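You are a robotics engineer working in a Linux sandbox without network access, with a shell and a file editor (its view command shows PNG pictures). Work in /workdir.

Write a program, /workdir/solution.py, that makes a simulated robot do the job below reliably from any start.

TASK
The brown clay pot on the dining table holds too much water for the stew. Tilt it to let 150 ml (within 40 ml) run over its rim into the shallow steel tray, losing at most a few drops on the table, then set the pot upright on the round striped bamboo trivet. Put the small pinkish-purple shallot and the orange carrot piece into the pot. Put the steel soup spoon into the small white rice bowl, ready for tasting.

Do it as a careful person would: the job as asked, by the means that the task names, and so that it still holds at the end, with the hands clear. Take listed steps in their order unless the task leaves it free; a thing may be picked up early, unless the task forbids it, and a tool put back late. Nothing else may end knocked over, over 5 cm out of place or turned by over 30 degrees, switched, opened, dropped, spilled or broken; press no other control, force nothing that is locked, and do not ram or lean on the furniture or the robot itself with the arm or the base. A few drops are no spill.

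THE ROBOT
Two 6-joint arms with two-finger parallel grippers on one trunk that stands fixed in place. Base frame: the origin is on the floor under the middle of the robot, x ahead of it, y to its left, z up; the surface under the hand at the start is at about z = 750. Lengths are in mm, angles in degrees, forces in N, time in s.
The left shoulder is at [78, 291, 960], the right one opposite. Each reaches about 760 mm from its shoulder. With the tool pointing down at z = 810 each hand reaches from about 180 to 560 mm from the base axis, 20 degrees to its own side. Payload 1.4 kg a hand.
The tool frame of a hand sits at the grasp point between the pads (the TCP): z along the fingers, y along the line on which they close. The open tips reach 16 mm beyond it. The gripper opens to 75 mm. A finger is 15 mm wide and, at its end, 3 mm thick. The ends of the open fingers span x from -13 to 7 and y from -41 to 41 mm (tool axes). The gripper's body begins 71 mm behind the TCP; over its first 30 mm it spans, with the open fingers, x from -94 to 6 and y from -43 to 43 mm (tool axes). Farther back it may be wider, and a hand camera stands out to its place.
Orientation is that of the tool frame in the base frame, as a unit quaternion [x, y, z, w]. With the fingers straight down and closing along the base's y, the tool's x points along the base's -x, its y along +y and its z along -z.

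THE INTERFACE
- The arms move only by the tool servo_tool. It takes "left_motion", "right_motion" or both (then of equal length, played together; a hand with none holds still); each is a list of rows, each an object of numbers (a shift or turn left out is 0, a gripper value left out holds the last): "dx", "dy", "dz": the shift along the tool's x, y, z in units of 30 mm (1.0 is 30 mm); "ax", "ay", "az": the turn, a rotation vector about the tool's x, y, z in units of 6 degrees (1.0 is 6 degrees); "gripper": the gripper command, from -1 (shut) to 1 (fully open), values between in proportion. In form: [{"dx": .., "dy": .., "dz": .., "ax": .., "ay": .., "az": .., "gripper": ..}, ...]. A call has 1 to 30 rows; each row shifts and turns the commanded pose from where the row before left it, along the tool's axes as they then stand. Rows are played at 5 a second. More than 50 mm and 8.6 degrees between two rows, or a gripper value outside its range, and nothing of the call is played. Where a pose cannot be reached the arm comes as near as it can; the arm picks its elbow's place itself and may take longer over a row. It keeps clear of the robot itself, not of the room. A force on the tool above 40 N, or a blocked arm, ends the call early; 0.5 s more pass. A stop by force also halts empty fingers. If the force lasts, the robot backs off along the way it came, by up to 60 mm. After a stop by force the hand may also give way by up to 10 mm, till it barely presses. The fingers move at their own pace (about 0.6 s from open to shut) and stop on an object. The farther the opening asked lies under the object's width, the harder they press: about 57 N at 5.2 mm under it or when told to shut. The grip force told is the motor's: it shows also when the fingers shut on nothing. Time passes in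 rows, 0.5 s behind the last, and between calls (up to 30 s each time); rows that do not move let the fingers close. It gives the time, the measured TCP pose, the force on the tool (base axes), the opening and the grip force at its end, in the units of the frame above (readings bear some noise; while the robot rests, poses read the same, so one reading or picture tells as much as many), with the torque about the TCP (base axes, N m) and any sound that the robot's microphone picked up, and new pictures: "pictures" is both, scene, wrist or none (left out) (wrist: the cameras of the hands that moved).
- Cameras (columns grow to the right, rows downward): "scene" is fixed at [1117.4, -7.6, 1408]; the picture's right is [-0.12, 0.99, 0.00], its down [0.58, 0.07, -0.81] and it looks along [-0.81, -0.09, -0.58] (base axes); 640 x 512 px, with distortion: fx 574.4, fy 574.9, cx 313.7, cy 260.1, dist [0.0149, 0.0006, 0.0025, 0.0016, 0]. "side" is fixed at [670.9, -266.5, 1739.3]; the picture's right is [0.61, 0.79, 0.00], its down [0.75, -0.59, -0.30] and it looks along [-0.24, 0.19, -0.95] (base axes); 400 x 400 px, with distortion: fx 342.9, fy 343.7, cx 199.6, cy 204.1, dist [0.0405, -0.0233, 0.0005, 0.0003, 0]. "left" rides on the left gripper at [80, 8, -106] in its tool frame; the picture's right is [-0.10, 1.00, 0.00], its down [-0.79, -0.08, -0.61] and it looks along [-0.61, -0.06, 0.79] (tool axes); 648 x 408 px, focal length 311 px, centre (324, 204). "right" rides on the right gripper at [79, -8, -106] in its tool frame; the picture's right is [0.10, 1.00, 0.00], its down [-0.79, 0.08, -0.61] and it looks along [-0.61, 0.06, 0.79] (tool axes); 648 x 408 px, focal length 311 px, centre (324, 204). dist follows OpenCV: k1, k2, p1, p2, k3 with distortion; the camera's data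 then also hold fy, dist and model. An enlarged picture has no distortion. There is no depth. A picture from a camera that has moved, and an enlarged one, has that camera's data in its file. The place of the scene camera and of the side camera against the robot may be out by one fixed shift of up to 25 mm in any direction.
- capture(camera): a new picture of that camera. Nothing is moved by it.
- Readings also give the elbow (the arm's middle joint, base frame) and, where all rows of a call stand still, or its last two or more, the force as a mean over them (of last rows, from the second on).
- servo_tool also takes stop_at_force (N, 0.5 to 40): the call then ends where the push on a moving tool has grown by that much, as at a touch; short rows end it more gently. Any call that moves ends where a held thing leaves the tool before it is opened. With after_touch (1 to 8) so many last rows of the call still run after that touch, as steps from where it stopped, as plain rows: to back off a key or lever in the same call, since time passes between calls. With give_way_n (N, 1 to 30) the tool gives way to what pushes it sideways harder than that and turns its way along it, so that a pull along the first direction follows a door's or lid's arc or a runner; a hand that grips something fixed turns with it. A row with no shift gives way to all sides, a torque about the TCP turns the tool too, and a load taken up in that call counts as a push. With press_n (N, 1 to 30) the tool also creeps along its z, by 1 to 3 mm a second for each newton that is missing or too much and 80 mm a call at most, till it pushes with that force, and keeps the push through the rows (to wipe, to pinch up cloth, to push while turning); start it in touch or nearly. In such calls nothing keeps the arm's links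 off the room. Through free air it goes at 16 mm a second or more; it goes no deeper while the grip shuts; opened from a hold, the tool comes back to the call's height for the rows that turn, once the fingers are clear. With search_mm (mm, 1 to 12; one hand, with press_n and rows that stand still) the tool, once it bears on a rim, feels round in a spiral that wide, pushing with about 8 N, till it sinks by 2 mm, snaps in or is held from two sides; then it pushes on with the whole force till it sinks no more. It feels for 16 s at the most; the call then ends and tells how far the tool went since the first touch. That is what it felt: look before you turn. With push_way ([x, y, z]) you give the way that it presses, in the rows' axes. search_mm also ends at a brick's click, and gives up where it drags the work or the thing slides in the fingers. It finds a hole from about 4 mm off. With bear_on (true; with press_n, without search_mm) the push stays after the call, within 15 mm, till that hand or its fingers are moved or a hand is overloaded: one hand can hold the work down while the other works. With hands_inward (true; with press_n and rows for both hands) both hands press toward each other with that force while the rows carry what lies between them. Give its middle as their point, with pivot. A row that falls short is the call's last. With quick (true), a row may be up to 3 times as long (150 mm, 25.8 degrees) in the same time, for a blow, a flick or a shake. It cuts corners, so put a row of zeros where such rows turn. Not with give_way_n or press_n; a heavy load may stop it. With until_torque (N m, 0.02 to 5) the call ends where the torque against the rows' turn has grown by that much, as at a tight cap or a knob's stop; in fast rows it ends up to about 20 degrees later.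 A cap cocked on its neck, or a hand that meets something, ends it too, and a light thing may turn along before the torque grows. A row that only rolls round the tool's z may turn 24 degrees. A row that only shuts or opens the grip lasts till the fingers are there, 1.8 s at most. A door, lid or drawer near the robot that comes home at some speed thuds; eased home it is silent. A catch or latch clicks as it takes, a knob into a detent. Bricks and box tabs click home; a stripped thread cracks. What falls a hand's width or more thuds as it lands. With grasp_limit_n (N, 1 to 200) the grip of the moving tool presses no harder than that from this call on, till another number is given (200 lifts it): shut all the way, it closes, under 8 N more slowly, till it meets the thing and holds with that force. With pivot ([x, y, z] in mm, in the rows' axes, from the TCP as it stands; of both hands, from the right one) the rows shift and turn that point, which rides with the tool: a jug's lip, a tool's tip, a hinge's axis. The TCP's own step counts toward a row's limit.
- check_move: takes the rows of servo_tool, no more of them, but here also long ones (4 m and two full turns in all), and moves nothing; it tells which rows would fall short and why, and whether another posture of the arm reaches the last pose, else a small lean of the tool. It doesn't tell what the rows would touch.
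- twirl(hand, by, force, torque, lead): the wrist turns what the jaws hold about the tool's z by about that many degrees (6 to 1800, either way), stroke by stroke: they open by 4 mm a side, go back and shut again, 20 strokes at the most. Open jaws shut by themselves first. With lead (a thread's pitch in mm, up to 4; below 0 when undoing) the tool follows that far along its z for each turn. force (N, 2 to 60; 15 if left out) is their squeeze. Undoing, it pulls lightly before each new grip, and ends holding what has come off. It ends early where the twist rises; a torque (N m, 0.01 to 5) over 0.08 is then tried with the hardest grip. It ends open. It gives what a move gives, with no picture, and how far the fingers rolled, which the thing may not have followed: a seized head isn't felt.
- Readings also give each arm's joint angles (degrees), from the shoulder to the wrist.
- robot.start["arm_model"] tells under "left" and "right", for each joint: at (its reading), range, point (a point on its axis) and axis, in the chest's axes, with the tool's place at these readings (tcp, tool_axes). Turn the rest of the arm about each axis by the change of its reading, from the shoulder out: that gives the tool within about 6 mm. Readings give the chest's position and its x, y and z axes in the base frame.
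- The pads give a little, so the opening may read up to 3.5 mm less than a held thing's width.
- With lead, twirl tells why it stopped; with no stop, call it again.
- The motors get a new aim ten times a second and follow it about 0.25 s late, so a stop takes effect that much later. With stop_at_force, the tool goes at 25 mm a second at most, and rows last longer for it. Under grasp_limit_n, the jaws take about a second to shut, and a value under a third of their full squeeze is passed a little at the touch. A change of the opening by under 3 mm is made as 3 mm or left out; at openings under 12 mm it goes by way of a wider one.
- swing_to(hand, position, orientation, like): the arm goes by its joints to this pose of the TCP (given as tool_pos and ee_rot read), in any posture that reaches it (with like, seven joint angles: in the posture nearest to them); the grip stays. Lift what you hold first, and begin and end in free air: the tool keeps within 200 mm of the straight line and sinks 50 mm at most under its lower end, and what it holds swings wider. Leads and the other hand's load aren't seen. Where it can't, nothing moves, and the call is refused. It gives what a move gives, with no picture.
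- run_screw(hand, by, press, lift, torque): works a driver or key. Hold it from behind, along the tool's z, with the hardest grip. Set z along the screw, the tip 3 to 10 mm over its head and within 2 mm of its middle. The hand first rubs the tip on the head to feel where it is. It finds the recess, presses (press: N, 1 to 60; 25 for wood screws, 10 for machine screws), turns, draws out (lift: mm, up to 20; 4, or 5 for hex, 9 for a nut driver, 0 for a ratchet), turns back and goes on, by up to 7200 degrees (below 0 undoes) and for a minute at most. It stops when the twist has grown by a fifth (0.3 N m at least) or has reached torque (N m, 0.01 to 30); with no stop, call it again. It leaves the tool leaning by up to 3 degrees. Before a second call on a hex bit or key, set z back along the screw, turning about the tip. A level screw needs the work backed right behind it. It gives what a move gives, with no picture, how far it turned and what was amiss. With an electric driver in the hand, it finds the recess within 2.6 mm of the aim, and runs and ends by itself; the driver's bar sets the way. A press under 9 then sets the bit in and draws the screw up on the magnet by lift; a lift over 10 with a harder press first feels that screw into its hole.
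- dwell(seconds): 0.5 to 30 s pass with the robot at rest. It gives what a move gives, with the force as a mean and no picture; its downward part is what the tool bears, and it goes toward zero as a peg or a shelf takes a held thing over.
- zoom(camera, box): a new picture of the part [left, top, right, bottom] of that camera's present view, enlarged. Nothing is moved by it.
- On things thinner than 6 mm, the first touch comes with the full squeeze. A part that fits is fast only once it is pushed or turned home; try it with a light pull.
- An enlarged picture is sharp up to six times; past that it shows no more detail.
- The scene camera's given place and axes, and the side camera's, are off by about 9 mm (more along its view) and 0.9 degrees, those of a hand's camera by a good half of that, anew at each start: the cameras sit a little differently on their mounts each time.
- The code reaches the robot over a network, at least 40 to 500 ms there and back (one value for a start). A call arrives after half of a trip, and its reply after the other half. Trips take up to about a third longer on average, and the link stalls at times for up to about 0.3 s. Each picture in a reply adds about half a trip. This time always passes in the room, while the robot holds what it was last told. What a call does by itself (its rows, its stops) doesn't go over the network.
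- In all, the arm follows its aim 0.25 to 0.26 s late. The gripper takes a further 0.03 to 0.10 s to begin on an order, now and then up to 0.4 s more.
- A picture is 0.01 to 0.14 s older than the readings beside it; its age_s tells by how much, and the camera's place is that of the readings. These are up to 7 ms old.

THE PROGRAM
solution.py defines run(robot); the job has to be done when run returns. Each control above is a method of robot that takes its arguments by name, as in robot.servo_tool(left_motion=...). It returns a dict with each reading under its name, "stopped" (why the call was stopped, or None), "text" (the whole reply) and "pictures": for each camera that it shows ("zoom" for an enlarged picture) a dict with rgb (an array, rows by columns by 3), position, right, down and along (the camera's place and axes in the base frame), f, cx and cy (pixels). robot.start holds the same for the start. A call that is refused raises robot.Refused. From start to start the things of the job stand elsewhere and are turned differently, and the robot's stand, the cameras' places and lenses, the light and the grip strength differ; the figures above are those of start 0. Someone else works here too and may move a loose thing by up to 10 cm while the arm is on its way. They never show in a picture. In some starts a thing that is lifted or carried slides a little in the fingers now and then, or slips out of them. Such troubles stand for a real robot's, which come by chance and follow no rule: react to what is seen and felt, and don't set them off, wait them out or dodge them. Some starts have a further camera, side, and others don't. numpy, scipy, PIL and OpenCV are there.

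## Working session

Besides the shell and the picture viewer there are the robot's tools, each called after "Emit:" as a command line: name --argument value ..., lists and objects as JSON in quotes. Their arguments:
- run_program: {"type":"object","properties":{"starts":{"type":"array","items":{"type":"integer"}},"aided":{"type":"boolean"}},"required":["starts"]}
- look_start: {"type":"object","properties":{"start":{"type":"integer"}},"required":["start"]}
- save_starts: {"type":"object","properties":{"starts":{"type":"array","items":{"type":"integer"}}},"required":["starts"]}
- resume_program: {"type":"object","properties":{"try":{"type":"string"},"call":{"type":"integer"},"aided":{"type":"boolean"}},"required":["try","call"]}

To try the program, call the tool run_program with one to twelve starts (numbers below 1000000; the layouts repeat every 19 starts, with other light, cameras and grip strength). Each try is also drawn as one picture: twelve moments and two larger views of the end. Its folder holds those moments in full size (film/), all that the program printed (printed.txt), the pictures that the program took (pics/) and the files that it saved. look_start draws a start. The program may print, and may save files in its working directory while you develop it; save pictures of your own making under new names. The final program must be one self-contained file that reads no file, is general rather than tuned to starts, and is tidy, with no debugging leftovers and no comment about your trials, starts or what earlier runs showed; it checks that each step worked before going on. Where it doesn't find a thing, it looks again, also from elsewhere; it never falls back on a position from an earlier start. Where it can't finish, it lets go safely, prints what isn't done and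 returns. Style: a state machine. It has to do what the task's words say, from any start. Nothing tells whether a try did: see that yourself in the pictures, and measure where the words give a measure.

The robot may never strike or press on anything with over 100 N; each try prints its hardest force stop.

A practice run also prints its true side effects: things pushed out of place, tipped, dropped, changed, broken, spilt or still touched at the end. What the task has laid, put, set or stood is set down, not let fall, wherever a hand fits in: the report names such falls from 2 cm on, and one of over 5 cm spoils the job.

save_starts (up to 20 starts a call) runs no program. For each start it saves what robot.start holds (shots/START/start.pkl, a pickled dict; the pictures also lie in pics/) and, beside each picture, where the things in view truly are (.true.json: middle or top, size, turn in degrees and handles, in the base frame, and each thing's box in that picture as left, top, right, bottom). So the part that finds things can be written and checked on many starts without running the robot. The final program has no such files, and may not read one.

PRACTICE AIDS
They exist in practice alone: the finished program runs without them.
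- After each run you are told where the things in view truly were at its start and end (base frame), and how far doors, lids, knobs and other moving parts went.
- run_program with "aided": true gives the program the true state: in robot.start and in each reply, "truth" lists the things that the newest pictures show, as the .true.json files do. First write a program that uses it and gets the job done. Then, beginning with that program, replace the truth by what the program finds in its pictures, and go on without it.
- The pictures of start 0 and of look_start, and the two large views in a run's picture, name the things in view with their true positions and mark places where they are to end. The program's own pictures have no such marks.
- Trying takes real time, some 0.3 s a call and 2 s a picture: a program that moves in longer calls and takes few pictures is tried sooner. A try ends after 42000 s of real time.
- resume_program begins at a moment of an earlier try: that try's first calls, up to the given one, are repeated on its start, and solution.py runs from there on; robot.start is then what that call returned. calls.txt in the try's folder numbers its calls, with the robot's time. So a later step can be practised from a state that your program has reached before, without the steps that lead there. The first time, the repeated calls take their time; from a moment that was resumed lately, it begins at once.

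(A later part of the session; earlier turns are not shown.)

View /workdir/runs/028_start623/film.png

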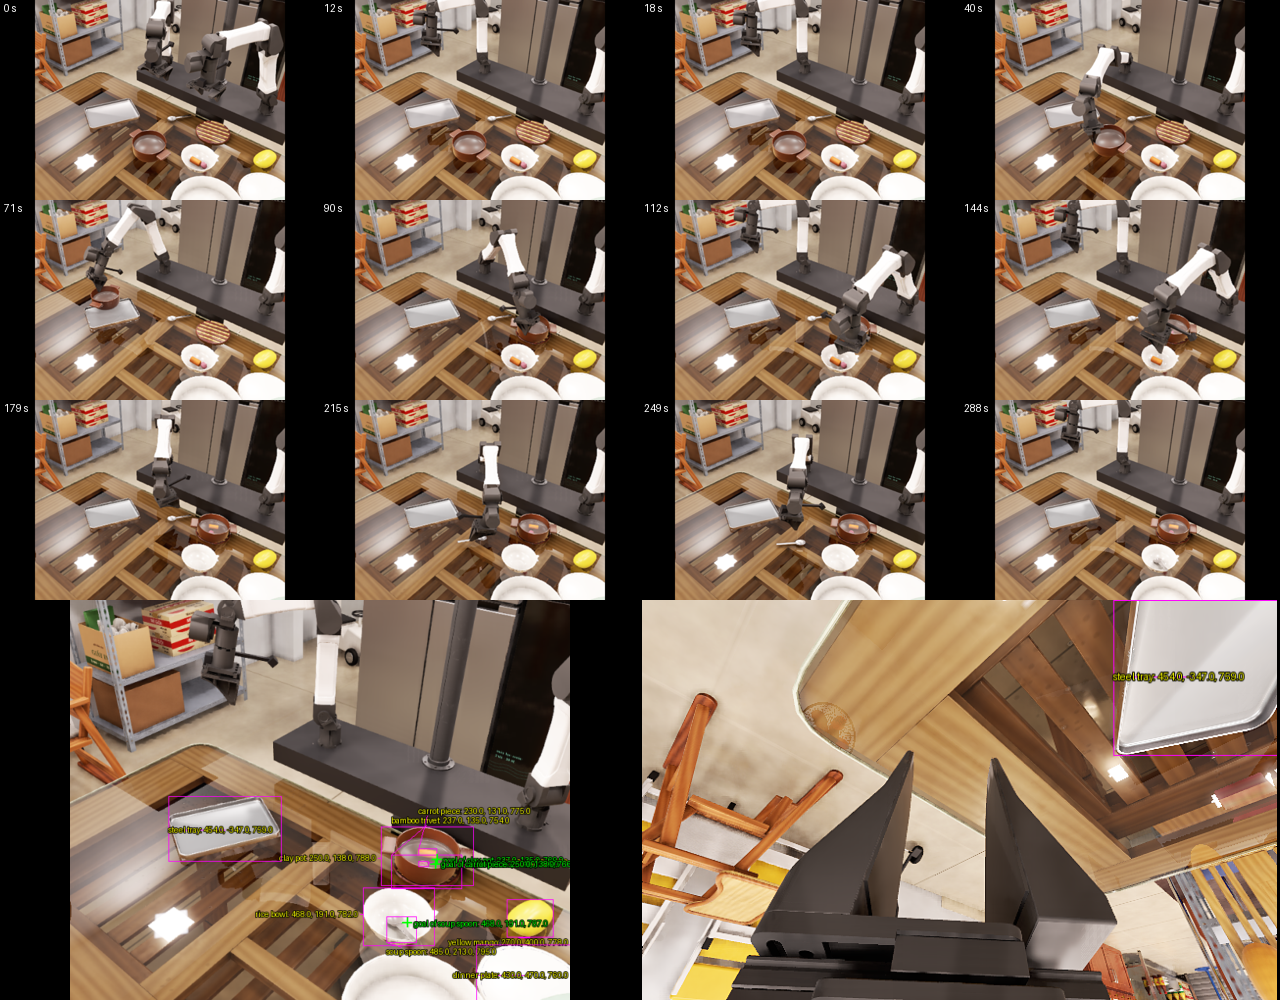

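```bash
cd /workdir && ls runs/028_start623/film | tr '\n' ' '; python3 - <<'EOF'
import glob, numpy as np
from PIL import Image, ImageDraw
ims=[]
for d in sorted(glob.glob('/workdir/runs/028_start*')):
    fs=sorted(f for f in glob.glob(d+'/film/*.png'))
    big=[f for f in fs if Image.open(f).size==(640,512)]
    im=Image.open(big[-1]).convert('RGB').crop((40,170,640,512)).resize((540,308),Image.LANCZOS)
    ImageDraw.Draw(im).text((4,4),d[-3:]+' '+big[-1].split('/')[-1],fill=(0,255,0)); ims.append(im)
o=Image.new('RGB',(540*3,308*4))
for i,im in enumerate(ims): o.paste(im,((i%3)*540,(i//3)*308))
o.save('/workdir/dev/ends028.png')
EOF
```

```text
00_0s.png 01_12s.png 02_18s.png 03_40s.png 04_71s.png 05_90s.png 06_112s.png 07_144s.png 08_179s.png 09_215s.png 10_249s.png 11_288s.png Traceback (most recent call last):
  File "<stdin>", line 7, in <module>
IndexError: list index out of range
```

View /workdir/dev/ends028.png

```text
The path /workdir/dev/ends028.png does not exist. Please provide a valid path.
```

```bash
cd /workdir && python3 - <<'EOF'
import glob, numpy as np
from PIL import Image, ImageDraw
ims=[]
for d in sorted(glob.glob('/workdir/runs/028_start*')):
    f=sorted(glob.glob(d+'/film/*.png'))[-1]
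    im=Image.open(f).convert('RGB'); W,H=im.size
    im=im.crop((0,int(H*0.33),W,H)).resize((560,300),Image.LANCZOS)
    ImageDraw.Draw(im).text((4,4),d[-3:]+' '+f.split('/')[-1],fill=(0,255,0)); ims.append(im)
print(W,H)
o=Image.new('RGB',(560*3,300*4))
for i,im in enumerate(ims): o.paste(im,((i%3)*560,(i//3)*300))
o.save('/workdir/dev/ends028.png')
EOF
```

```text
640 400
```

View /workdir/dev/ends028.png

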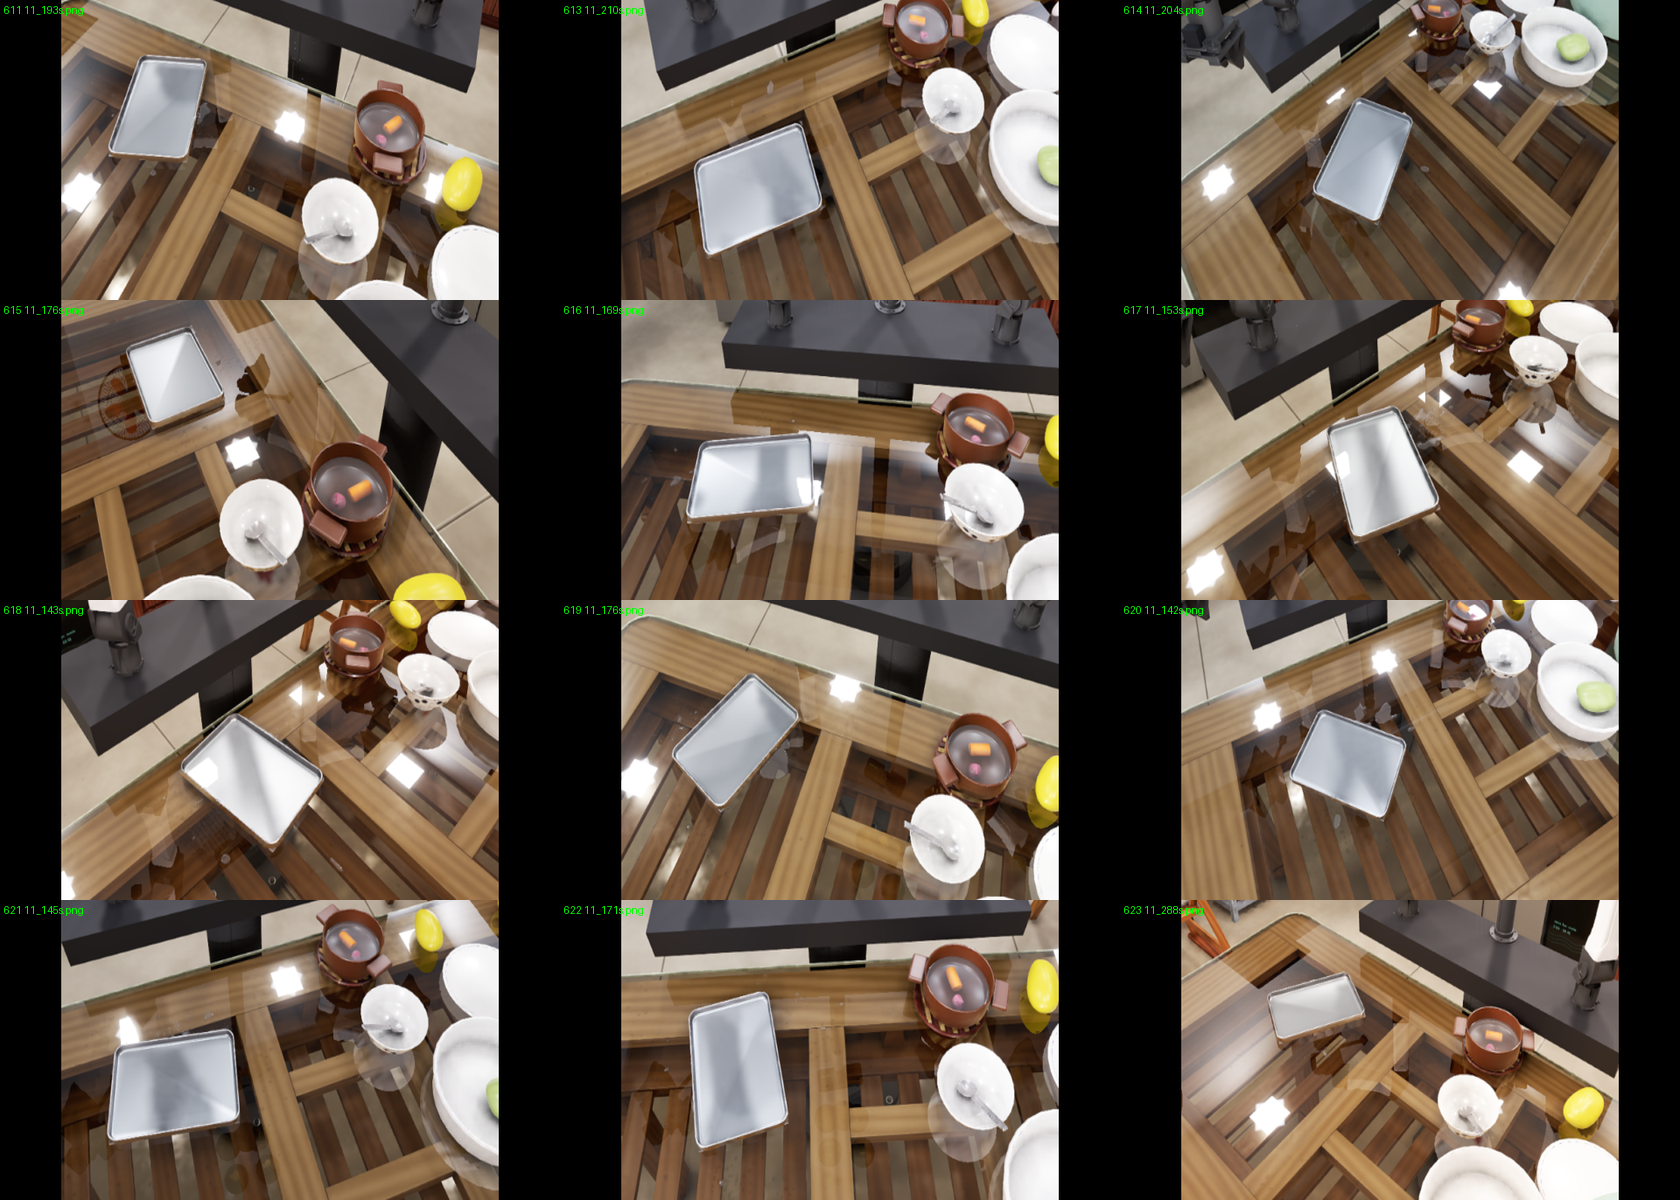

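Emit:
run_program --starts '[624,625,626,627,628,629,630,631,632,633,634,635]'

```text
start 624: the program ran to its end; ended at 166 s after 115 calls; force stops 0; side effects: none; picture: runs/029_start624/film.png
truly, at the start (base frame, mm): clay pot middle [492.0, 31.0, 780.0], turned -167.0 degrees; steel tray middle [472.0, -264.0, 759.0], turned 76.0 degrees; bamboo trivet middle [380.0, 240.0, 754.0], turned 90.0 degrees; shallot middle [566.0, 270.0, 778.0], turned 79.0 degrees; carrot piece middle [570.0, 229.0, 775.0], turned 90.0 degrees; soup spoon middle [340.0, -20.0, 754.0], turned 90.0 degrees; rice bowl middle [570.0, 240.0, 782.0], turned 90.0 degrees; yellow mango middle [370.0, 450.0, 778.0], turned 160.0 degrees; dinner plate middle [530.0, 520.0, 760.0], turned 90.0 degrees
truly, at the end (base frame, mm): clay pot middle [374.0, 239.0, 788.0], turned -47.0 degrees; steel tray middle [472.0, -264.0, 759.0], turned 76.0 degrees; bamboo trivet middle [380.0, 240.0, 754.0], turned 90.0 degrees; shallot middle [399.0, 244.0, 777.0], turned 2.0 degrees; carrot piece middle [349.0, 236.0, 775.0], turned 8.0 degrees; soup spoon middle [588.0, 233.0, 794.0], turned 158.0 degrees; rice bowl middle [563.0, 239.0, 782.0], turned 77.0 degrees; yellow mango middle [370.0, 450.0, 778.0], turned 160.0 degrees; yellow mango middle [360.0, 730.0, 778.0], turned 100.0 degrees; dinner plate middle [530.0, 520.0, 760.0], turned 90.0 degrees; knotted fruit bag middle [493.0, 720.0, 790.0], turned 89.0 degrees
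About 145 ml have been poured.
The job is done.

start 625: the program ran to its end; ended at 158 s after 115 calls; force stops 0; side effects: none; picture: runs/029_start625/film.png
truly, at the start (base frame, mm): clay pot middle [477.0, -13.0, 780.0], turned -100.0 degrees; steel tray middle [442.0, -298.0, 759.0], turned -138.0 degrees; bamboo trivet middle [317.0, 218.0, 754.0], turned -172.0 degrees; shallot middle [516.0, 220.0, 778.0], turned 79.0 degrees; carrot piece middle [520.0, 179.0, 775.0], turned 90.0 degrees; soup spoon middle [301.0, 27.0, 754.0], turned -154.0 degrees; rice bowl middle [520.0, 190.0, 782.0], turned 90.0 degrees; yellow mango middle [320.0, 400.0, 778.0], turned 160.0 degrees; dinner plate middle [480.0, 470.0, 760.0], turned 90.0 degrees
truly, at the end (base frame, mm): clay pot middle [317.0, 216.0, 788.0], turned -47.0 degrees; steel tray middle [442.0, -298.0, 759.0], turned -138.0 degrees; bamboo trivet middle [317.0, 218.0, 754.0], turned -172.0 degrees; shallot middle [344.0, 215.0, 777.0], turned 12.0 degrees; carrot piece middle [293.0, 218.0, 775.0], turned 8.0 degrees; soup spoon middle [541.0, 207.0, 795.0], turned -150.0 degrees; rice bowl middle [517.0, 191.0, 782.0], turned 86.0 degrees; yellow mango middle [320.0, 400.0, 778.0], turned 160.0 degrees; dinner plate middle [480.0, 470.0, 760.0], turned 90.0 degrees; baby food flask middle [557.0, 790.0, 882.0], turned 90.0 degrees
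About 161 ml have been poured.
The job is done.

start 626: the program ran to its end; ended at 145 s after 116 calls; force stops 0; side effects: none; picture: runs/029_start626/film.png
truly, at the start (base frame, mm): clay pot middle [470.0, -10.0, 780.0], turned 90.0 degrees; steel tray middle [462.0, -301.0, 759.0], turned -38.0 degrees; bamboo trivet middle [282.0, 158.0, 754.0], turned -96.0 degrees; shallot middle [516.0, 220.0, 778.0], turned 79.0 degrees; carrot piece middle [520.0, 179.0, 775.0], turned 90.0 degrees; soup spoon middle [302.0, 6.0, 754.0], turned -160.0 degrees; rice bowl middle [520.0, 190.0, 782.0], turned 90.0 degrees; yellow mango middle [320.0, 400.0, 778.0], turned 160.0 degrees; dinner plate middle [480.0, 470.0, 760.0], turned 90.0 degrees; white basket middle [690.0, 330.0, 778.0], turned 90.0 degrees
truly, at the end (base frame, mm): clay pot middle [280.0, 157.0, 788.0], turned 87.0 degrees; steel tray middle [462.0, -301.0, 759.0], turned -39.0 degrees; bamboo trivet middle [282.0, 158.0, 754.0], turned -96.0 degrees; shallot middle [306.0, 165.0, 777.0], turned 18.0 degrees; carrot piece middle [260.0, 151.0, 775.0], turned 20.0 degrees; soup spoon middle [538.0, 206.0, 794.0], turned -140.0 degrees; rice bowl middle [518.0, 190.0, 782.0], turned 87.0 degrees; yellow mango middle [320.0, 400.0, 778.0], turned 160.0 degrees; knotted fruit bag middle [443.0, 670.0, 790.0], turned 89.0 degrees; dinner plate middle [480.0, 470.0, 760.0], turned 90.0 degrees; baby food flask middle [557.0, 790.0, 882.0], turned 90.0 degrees
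About 150 ml have been poured.
The job is done.

start 627: the program ran to its end; ended at 159 s after 120 calls; force stops 0; side effects: none; picture: runs/029_start627/film.png
truly, at the start (base frame, mm): clay pot middle [539.0, -16.0, 780.0], turned 78.0 degrees; steel tray middle [429.0, -312.0, 759.0], turned -64.0 degrees; bamboo trivet middle [340.0, 140.0, 754.0], turned 1.0 degrees; shallot middle [566.0, 220.0, 778.0], turned 79.0 degrees; carrot piece middle [570.0, 179.0, 775.0], turned 90.0 degrees; soup spoon middle [368.0, -60.0, 754.0], turned -45.0 degrees; rice bowl middle [570.0, 190.0, 782.0], turned 90.0 degrees; yellow mango middle [370.0, 400.0, 778.0], turned 160.0 degrees
truly, at the end (base frame, mm): clay pot middle [342.0, 140.0, 788.0], turned 70.0 degrees; steel tray middle [429.0, -312.0, 759.0], turned -65.0 degrees; bamboo trivet middle [340.0, 140.0, 754.0], turned 1.0 degrees; shallot middle [366.0, 150.0, 777.0], turned 24.0 degrees; carrot piece middle [320.0, 130.0, 775.0], turned 29.0 degrees; soup spoon middle [569.0, 169.0, 795.0], turned 99.0 degrees; rice bowl middle [564.0, 193.0, 782.0], turned 83.0 degrees; yellow mango middle [370.0, 400.0, 778.0], turned 160.0 degrees; yellow mango middle [360.0, 680.0, 778.0], turned 100.0 degrees; dinner plate middle [530.0, 470.0, 760.0], turned 90.0 degrees
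About 154 ml have been poured.
The job is done.

start 628: the program ran to its end; ended at 223 s after 141 calls; force stops 0; side effects: none; picture: runs/029_start628/film.png
truly, at the start (base frame, mm): clay pot middle [505.0, 77.0, 780.0], turned -2.0 degrees; steel tray middle [562.0, -172.0, 759.0], turned 24.0 degrees; bamboo trivet middle [302.0, 298.0, 754.0], turned 112.0 degrees; shallot middle [516.0, 320.0, 778.0], turned 79.0 degrees; carrot piece middle [520.0, 279.0, 775.0], turned 90.0 degrees; soup spoon middle [302.0, 60.0, 754.0], turned -37.0 degrees; rice bowl middle [520.0, 290.0, 782.0], turned 90.0 degrees; yellow mango middle [320.0, 500.0, 778.0], turned 160.0 degrees; dinner plate middle [480.0, 570.0, 760.0], turned 90.0 degrees
truly, at the end (base frame, mm): clay pot middle [304.0, 293.0, 788.0], turned -49.0 degrees; steel tray middle [563.0, -171.0, 759.0], turned 24.0 degrees; bamboo trivet middle [302.0, 298.0, 754.0], turned 112.0 degrees; shallot middle [322.0, 298.0, 776.0], turned -3.0 degrees; carrot piece middle [282.0, 289.0, 775.0], turned 19.0 degrees; soup spoon middle [526.0, 320.0, 796.0], turned -108.0 degrees; rice bowl middle [517.0, 290.0, 782.0], turned 83.0 degrees; yellow mango middle [320.0, 500.0, 778.0], turned 160.0 degrees; dinner plate middle [480.0, 570.0, 760.0], turned 90.0 degrees; yellow mango middle [310.0, 780.0, 778.0], turned 100.0 degrees; knotted fruit bag middle [443.0, 770.0, 790.0], turned 89.0 degrees
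About 161 ml have been poured.
The job is done.

start 629: the program ran to its end; ended at 204 s after 136 calls; force stops 0; side effects: none; picture: runs/029_start629/film.png
truly, at the start (base frame, mm): clay pot middle [520.0, 40.0, 780.0], turned 90.0 degrees; steel tray middle [463.0, -247.0, 759.0], turned 63.0 degrees; bamboo trivet middle [373.0, 265.0, 754.0], turned 161.0 degrees; shallot middle [566.0, 270.0, 778.0], turned 79.0 degrees; carrot piece middle [570.0, 229.0, 775.0], turned 90.0 degrees; soup spoon middle [375.0, 78.0, 754.0], turned 134.0 degrees; rice bowl middle [570.0, 240.0, 782.0], turned 90.0 degrees; yellow mango middle [370.0, 450.0, 778.0], turned 160.0 degrees; dinner plate middle [530.0, 520.0, 760.0], turned 90.0 degrees
truly, at the end (base frame, mm): clay pot middle [376.0, 257.0, 788.0], turned -140.0 degrees; steel tray middle [463.0, -247.0, 759.0], turned 63.0 degrees; bamboo trivet middle [373.0, 265.0, 754.0], turned 161.0 degrees; shallot middle [403.0, 258.0, 777.0], turned 1.0 degrees; carrot piece middle [351.0, 258.0, 775.0], turned 110.0 degrees; soup spoon middle [589.0, 246.0, 795.0], turned -172.0 degrees; rice bowl middle [563.0, 240.0, 782.0], turned 81.0 degrees; yellow mango middle [370.0, 450.0, 778.0], turned 160.0 degrees; yellow mango middle [360.0, 730.0, 778.0], turned 100.0 degrees; dinner plate middle [530.0, 520.0, 760.0], turned 90.0 degrees
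About 153 ml have been poured.
The job is done.

start 630: the program ran to its end; ended at 145 s after 116 calls; force stops 0; side effects: none; picture: runs/029_start630/film.png
truly, at the start (base frame, mm): clay pot middle [529.0, 37.0, 780.0], turned 92.0 degrees; steel tray middle [473.0, -237.0, 759.0], turned 21.0 degrees; bamboo trivet middle [332.0, 292.0, 754.0], turned -86.0 degrees; shallot middle [566.0, 270.0, 778.0], turned 79.0 degrees; carrot piece middle [570.0, 229.0, 775.0], turned 90.0 degrees; soup spoon middle [394.0, 11.0, 754.0], turned 106.0 degrees; rice bowl middle [570.0, 240.0, 782.0], turned 90.0 degrees; yellow mango middle [370.0, 450.0, 778.0], turned 160.0 degrees; dinner plate middle [530.0, 520.0, 760.0], turned 90.0 degrees
truly, at the end (base frame, mm): clay pot middle [330.0, 290.0, 788.0], turned 103.0 degrees; steel tray middle [473.0, -237.0, 759.0], turned 20.0 degrees; bamboo trivet middle [332.0, 292.0, 754.0], turned -86.0 degrees; shallot middle [356.0, 288.0, 777.0], turned -11.0 degrees; carrot piece middle [302.0, 296.0, 775.0], turned 2.0 degrees; soup spoon middle [590.0, 227.0, 796.0], turned 151.0 degrees; rice bowl middle [564.0, 239.0, 782.0], turned 79.0 degrees; yellow mango middle [370.0, 450.0, 778.0], turned 160.0 degrees; yellow mango middle [360.0, 730.0, 778.0], turned 100.0 degrees; dinner plate middle [530.0, 520.0, 760.0], turned 90.0 degrees; knotted fruit bag middle [493.0, 720.0, 790.0], turned 89.0 degrees
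About 151 ml have been poured.
The job is done.

start 631: the program ran to its end; ended at 144 s after 114 calls; force stops 0; side effects: none; picture: runs/029_start631/film.png
truly, at the start (base frame, mm): clay pot middle [539.0, -12.0, 780.0], turned 12.0 degrees; steel tray middle [476.0, -265.0, 759.0], turned 16.0 degrees; bamboo trivet middle [282.0, 208.0, 754.0], turned 85.0 degrees; shallot middle [516.0, 270.0, 778.0], turned 79.0 degrees; carrot piece middle [520.0, 229.0, 775.0], turned 90.0 degrees; soup spoon middle [304.0, -38.0, 754.0], turned -122.0 degrees; rice bowl middle [520.0, 240.0, 782.0], turned 90.0 degrees; yellow mango middle [320.0, 450.0, 778.0], turned 160.0 degrees
truly, at the end (base frame, mm): clay pot middle [284.0, 216.0, 788.0], turned 47.0 degrees; steel tray middle [476.0, -265.0, 759.0], turned 16.0 degrees; bamboo trivet middle [282.0, 208.0, 754.0], turned 85.0 degrees; shallot middle [311.0, 221.0, 777.0], turned 18.0 degrees; carrot piece middle [261.0, 212.0, 775.0], turned 19.0 degrees; soup spoon middle [528.0, 267.0, 796.0], turned -110.0 degrees; rice bowl middle [517.0, 240.0, 782.0], turned 84.0 degrees; yellow mango middle [320.0, 450.0, 778.0], turned 160.0 degrees; yellow mango middle [310.0, 730.0, 778.0], turned 100.0 degrees; dinner plate middle [480.0, 520.0, 760.0], turned 90.0 degrees; knotted fruit bag middle [443.0, 720.0, 790.0], turned 89.0 degrees
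About 151 ml have been poured.
The job is done.

start 632: the program ran to its end; ended at 179 s after 130 calls; force stops 0; side effects: none; picture: runs/029_start632/film.png
truly, at the start (base frame, mm): clay pot middle [444.0, -9.0, 780.0], turned -158.0 degrees; steel tray middle [422.0, -286.0, 759.0], turned 86.0 degrees; bamboo trivet middle [267.0, 223.0, 754.0], turned -9.0 degrees; shallot middle [466.0, 220.0, 778.0], turned 79.0 degrees; carrot piece middle [470.0, 179.0, 775.0], turned 90.0 degrees; soup spoon middle [232.0, -125.0, 754.0], turned -39.0 degrees; rice bowl middle [470.0, 190.0, 782.0], turned 90.0 degrees; yellow mango middle [270.0, 400.0, 778.0], turned 160.0 degrees; dinner plate middle [430.0, 470.0, 760.0], turned 90.0 degrees
truly, at the end (base frame, mm): clay pot middle [268.0, 227.0, 788.0], turned -123.0 degrees; steel tray middle [422.0, -286.0, 759.0], turned 86.0 degrees; bamboo trivet middle [267.0, 223.0, 754.0], turned -9.0 degrees; shallot middle [294.0, 227.0, 777.0], turned 32.0 degrees; carrot piece middle [244.0, 225.0, 775.0], turned 53.0 degrees; soup spoon middle [478.0, 166.0, 795.0], turned 110.0 degrees; rice bowl middle [468.0, 191.0, 782.0], turned 87.0 degrees; yellow mango middle [270.0, 400.0, 778.0], turned 160.0 degrees; yellow mango middle [260.0, 680.0, 778.0], turned 100.0 degrees; knotted fruit bag middle [393.0, 670.0, 790.0], turned 89.0 degrees; dinner plate middle [430.0, 470.0, 760.0], turned 90.0 degrees; baby food flask middle [507.0, 790.0, 882.0], turned 90.0 degrees
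About 148 ml have been poured.
The job is done.

start 633: the program ran to its end; ended at 167 s after 119 calls; force stops 0; side effects: none; picture: runs/029_start633/film.png
truly, at the start (base frame, mm): clay pot middle [535.0, -7.0, 780.0], turned -154.0 degrees; steel tray middle [449.0, -327.0, 759.0], turned 116.0 degrees; bamboo trivet middle [287.0, 153.0, 754.0], turned 11.0 degrees; shallot middle [466.0, 220.0, 778.0], turned 79.0 degrees; carrot piece middle [470.0, 179.0, 775.0], turned 90.0 degrees; soup spoon middle [227.0, -40.0, 754.0], turned 68.0 degrees; rice bowl middle [470.0, 190.0, 782.0], turned 90.0 degrees; yellow mango middle [270.0, 400.0, 778.0], turned 160.0 degrees; dinner plate middle [430.0, 470.0, 760.0], turned 90.0 degrees; white basket middle [640.0, 330.0, 778.0], turned 90.0 degrees; chayote middle [670.0, 350.0, 784.0], turned 50.0 degrees
truly, at the end (base frame, mm): clay pot middle [288.0, 150.0, 788.0], turned -101.0 degrees; steel tray middle [449.0, -327.0, 759.0], turned 116.0 degrees; bamboo trivet middle [287.0, 153.0, 754.0], turned 11.0 degrees; shallot middle [314.0, 158.0, 777.0], turned 29.0 degrees; carrot piece middle [267.0, 141.0, 775.0], turned 38.0 degrees; soup spoon middle [496.0, 190.0, 795.0], turned 178.0 degrees; rice bowl middle [468.0, 190.0, 782.0], turned 86.0 degrees; yellow mango middle [270.0, 400.0, 778.0], turned 160.0 degrees; dinner plate middle [430.0, 470.0, 760.0], turned 90.0 degrees
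About 152 ml have been poured.
The job is done.

start 634: the program ran to its end; ended at 183 s after 130 calls; force stops 0; side effects: none; picture: runs/029_start634/film.png
truly, at the start (base frame, mm): clay pot middle [550.0, -11.0, 780.0], turned -15.0 degrees; steel tray middle [591.0, -260.0, 759.0], turned -90.0 degrees; bamboo trivet middle [393.0, 204.0, 754.0], turned 175.0 degrees; shallot middle [566.0, 220.0, 778.0], turned 79.0 degrees; carrot piece middle [570.0, 179.0, 775.0], turned 90.0 degrees; soup spoon middle [385.0, -187.0, 754.0], turned -145.0 degrees; rice bowl middle [570.0, 190.0, 782.0], turned 90.0 degrees; yellow mango middle [370.0, 400.0, 778.0], turned 160.0 degrees
truly, at the end (base frame, mm): clay pot middle [389.0, 207.0, 788.0], turned 86.0 degrees; steel tray middle [591.0, -260.0, 759.0], turned -90.0 degrees; bamboo trivet middle [393.0, 204.0, 754.0], turned 175.0 degrees; shallot middle [419.0, 209.0, 777.0], turned 14.0 degrees; carrot piece middle [366.0, 209.0, 775.0], turned -2.0 degrees; soup spoon middle [590.0, 211.0, 796.0], turned -142.0 degrees; rice bowl middle [566.0, 191.0, 782.0], turned 85.0 degrees; yellow mango middle [370.0, 400.0, 778.0], turned 160.0 degrees; knotted fruit bag middle [493.0, 670.0, 790.0], turned 89.0 degrees; dinner plate middle [530.0, 470.0, 760.0], turned 90.0 degrees
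About 143 ml have been poured.
The job is done.

start 635: the program ran to its end; ended at 176 s after 124 calls; force stops 0; side effects: none; picture: runs/029_start635/film.png
truly, at the start (base frame, mm): clay pot middle [375.0, 22.0, 780.0], turned -176.0 degrees; steel tray middle [424.0, -281.0, 759.0], turned -78.0 degrees; bamboo trivet middle [282.0, 208.0, 754.0], turned -83.0 degrees; shallot middle [466.0, 220.0, 778.0], turned 79.0 degrees; carrot piece middle [470.0, 179.0, 775.0], turned 90.0 degrees; soup spoon middle [251.0, -197.0, 754.0], turned 91.0 degrees; rice bowl middle [470.0, 190.0, 782.0], turned 90.0 degrees; yellow mango middle [270.0, 400.0, 778.0], turned 160.0 degrees; dinner plate middle [430.0, 470.0, 760.0], turned 90.0 degrees; white basket middle [640.0, 330.0, 778.0], turned 90.0 degrees; chayote middle [670.0, 350.0, 784.0], turned 50.0 degrees
truly, at the end (base frame, mm): clay pot middle [281.0, 207.0, 788.0], turned -121.0 degrees; steel tray middle [425.0, -280.0, 759.0], turned -78.0 degrees; bamboo trivet middle [282.0, 208.0, 754.0], turned -83.0 degrees; shallot middle [300.0, 212.0, 776.0], turned 5.0 degrees; carrot piece middle [259.0, 208.0, 775.0], turned 58.0 degrees; soup spoon middle [480.0, 164.0, 796.0], turned 108.0 degrees; rice bowl middle [468.0, 190.0, 782.0], turned 86.0 degrees; yellow mango middle [270.0, 400.0, 778.0], turned 160.0 degrees; yellow mango middle [260.0, 680.0, 778.0], turned 100.0 degrees; knotted fruit bag middle [393.0, 670.0, 790.0], turned 89.0 degrees; dinner plate middle [430.0, 470.0, 760.0], turned 90.0 degrees
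Trouble: the right arm was stopped: stopped in row 11 (right hand): the held thing left the tool; the commanded pose is now the measured one.
Trouble: the pot has slipped out of the fingers.
About 164 ml have been poured.
The job is done.
```

```bash
cd /workdir && md5sum solution.py runs/029_start635/solution.py runs/028_start611/solution.py && grep -n -E "open\(|pickle|truth|DEV|imwrite|\.save\(" solution.py; grep -h "Trouble\|Not done" runs/02[89]_*/printed.txt | grep -v "arm was stopped" | sort | uniq -c; grep -h -o "About [0-9]*" runs/02[89]_*/printed.txt | sort | sed -n '1p;$p'; python3 - <<'EOF'
import glob
from PIL import Image, ImageDraw
ims=[]
for d in sorted(glob.glob('/workdir/runs/029_start*')):
    f=sorted(glob.glob(d+'/film/*.png'))[-1]
    im=Image.open(f).convert('RGB'); W,H=im.size
    im=im.crop((70,int(H*0.25),W-70,H))
    ImageDraw.Draw(im).text((4,4),d[-3:],fill=(0,255,0)); ims.append(im)
w,h=ims[0].size
o=Image.new('RGB',(w*3,h*4))
for i,im in enumerate(ims): o.paste(im,((i%3)*w,(i//3)*h))
o.save('/workdir/dev/ends029.png')
EOF
```

```text
30ef7175c95731fba97ba3ce4bb78237  solution.py
30ef7175c95731fba97ba3ce4bb78237  runs/029_start635/solution.py
30ef7175c95731fba97ba3ce4bb78237  runs/028_start611/solution.py
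      1 Trouble: the fingers have missed the spoon.
      1 Trouble: the pot has slipped out of the fingers.
      1 Trouble: the pot is not where it seemed to be.
      4 Trouble: the spoon has slipped out of the fingers.
About 138
About 164
```

View /workdir/dev/ends029.png

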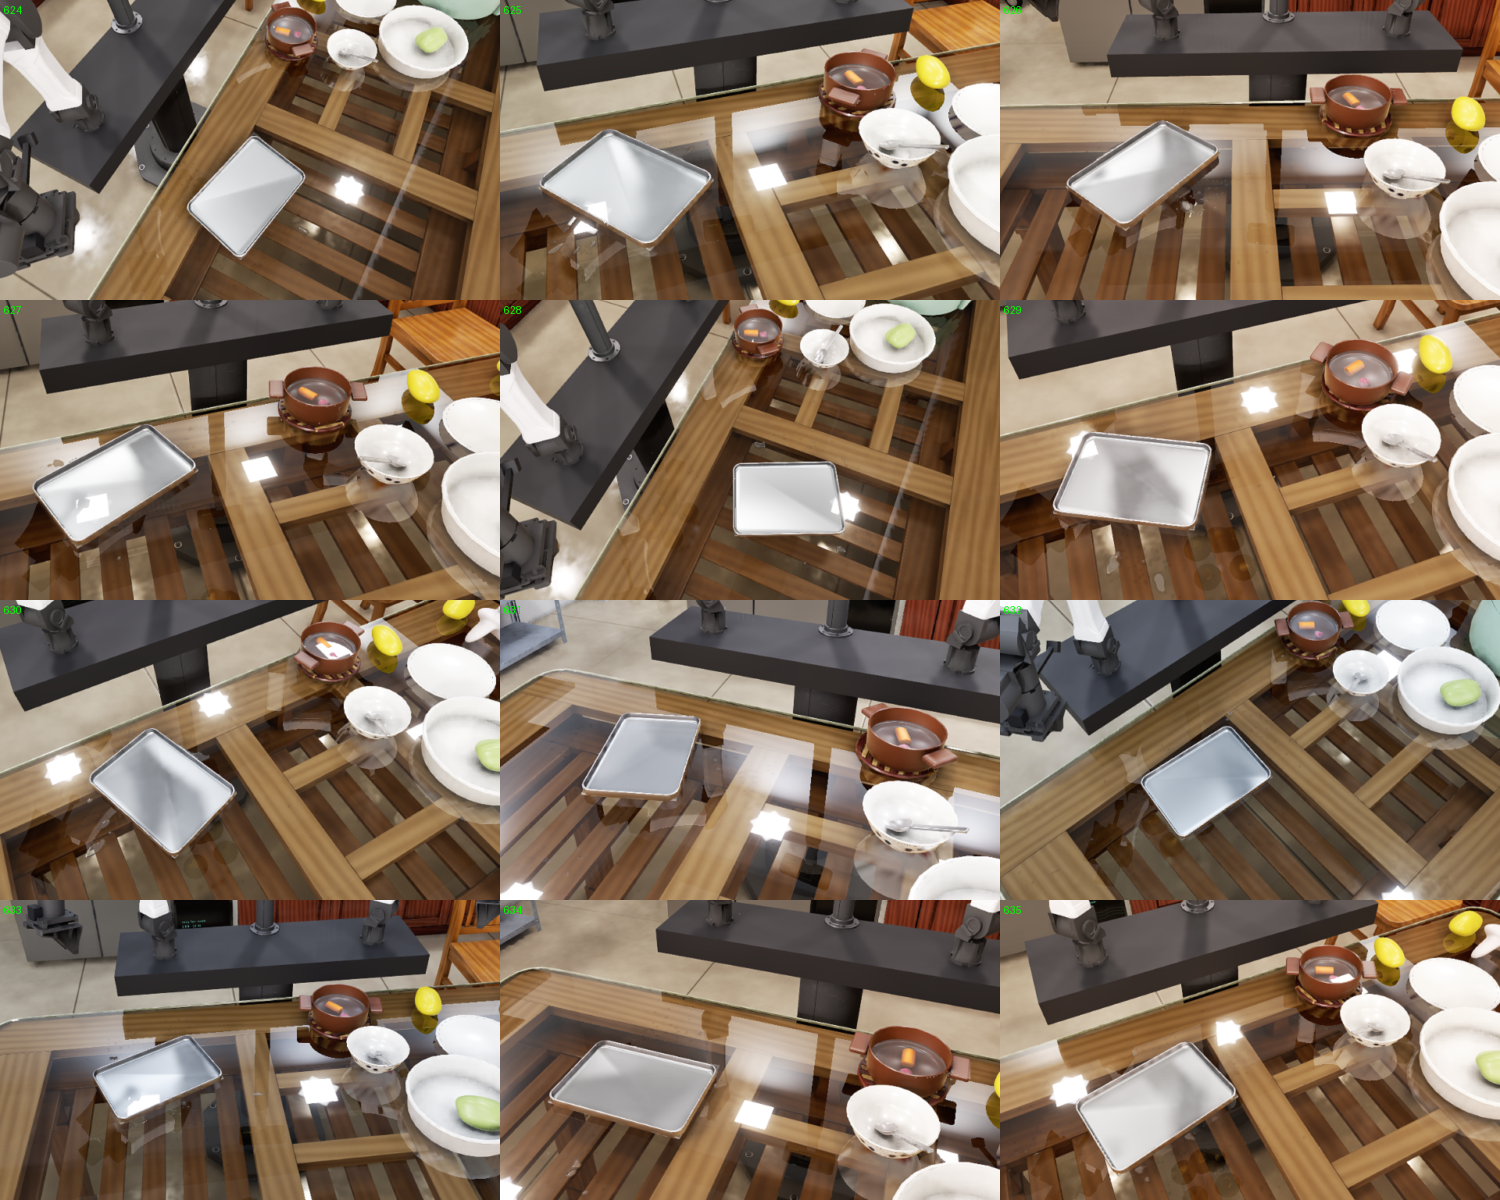

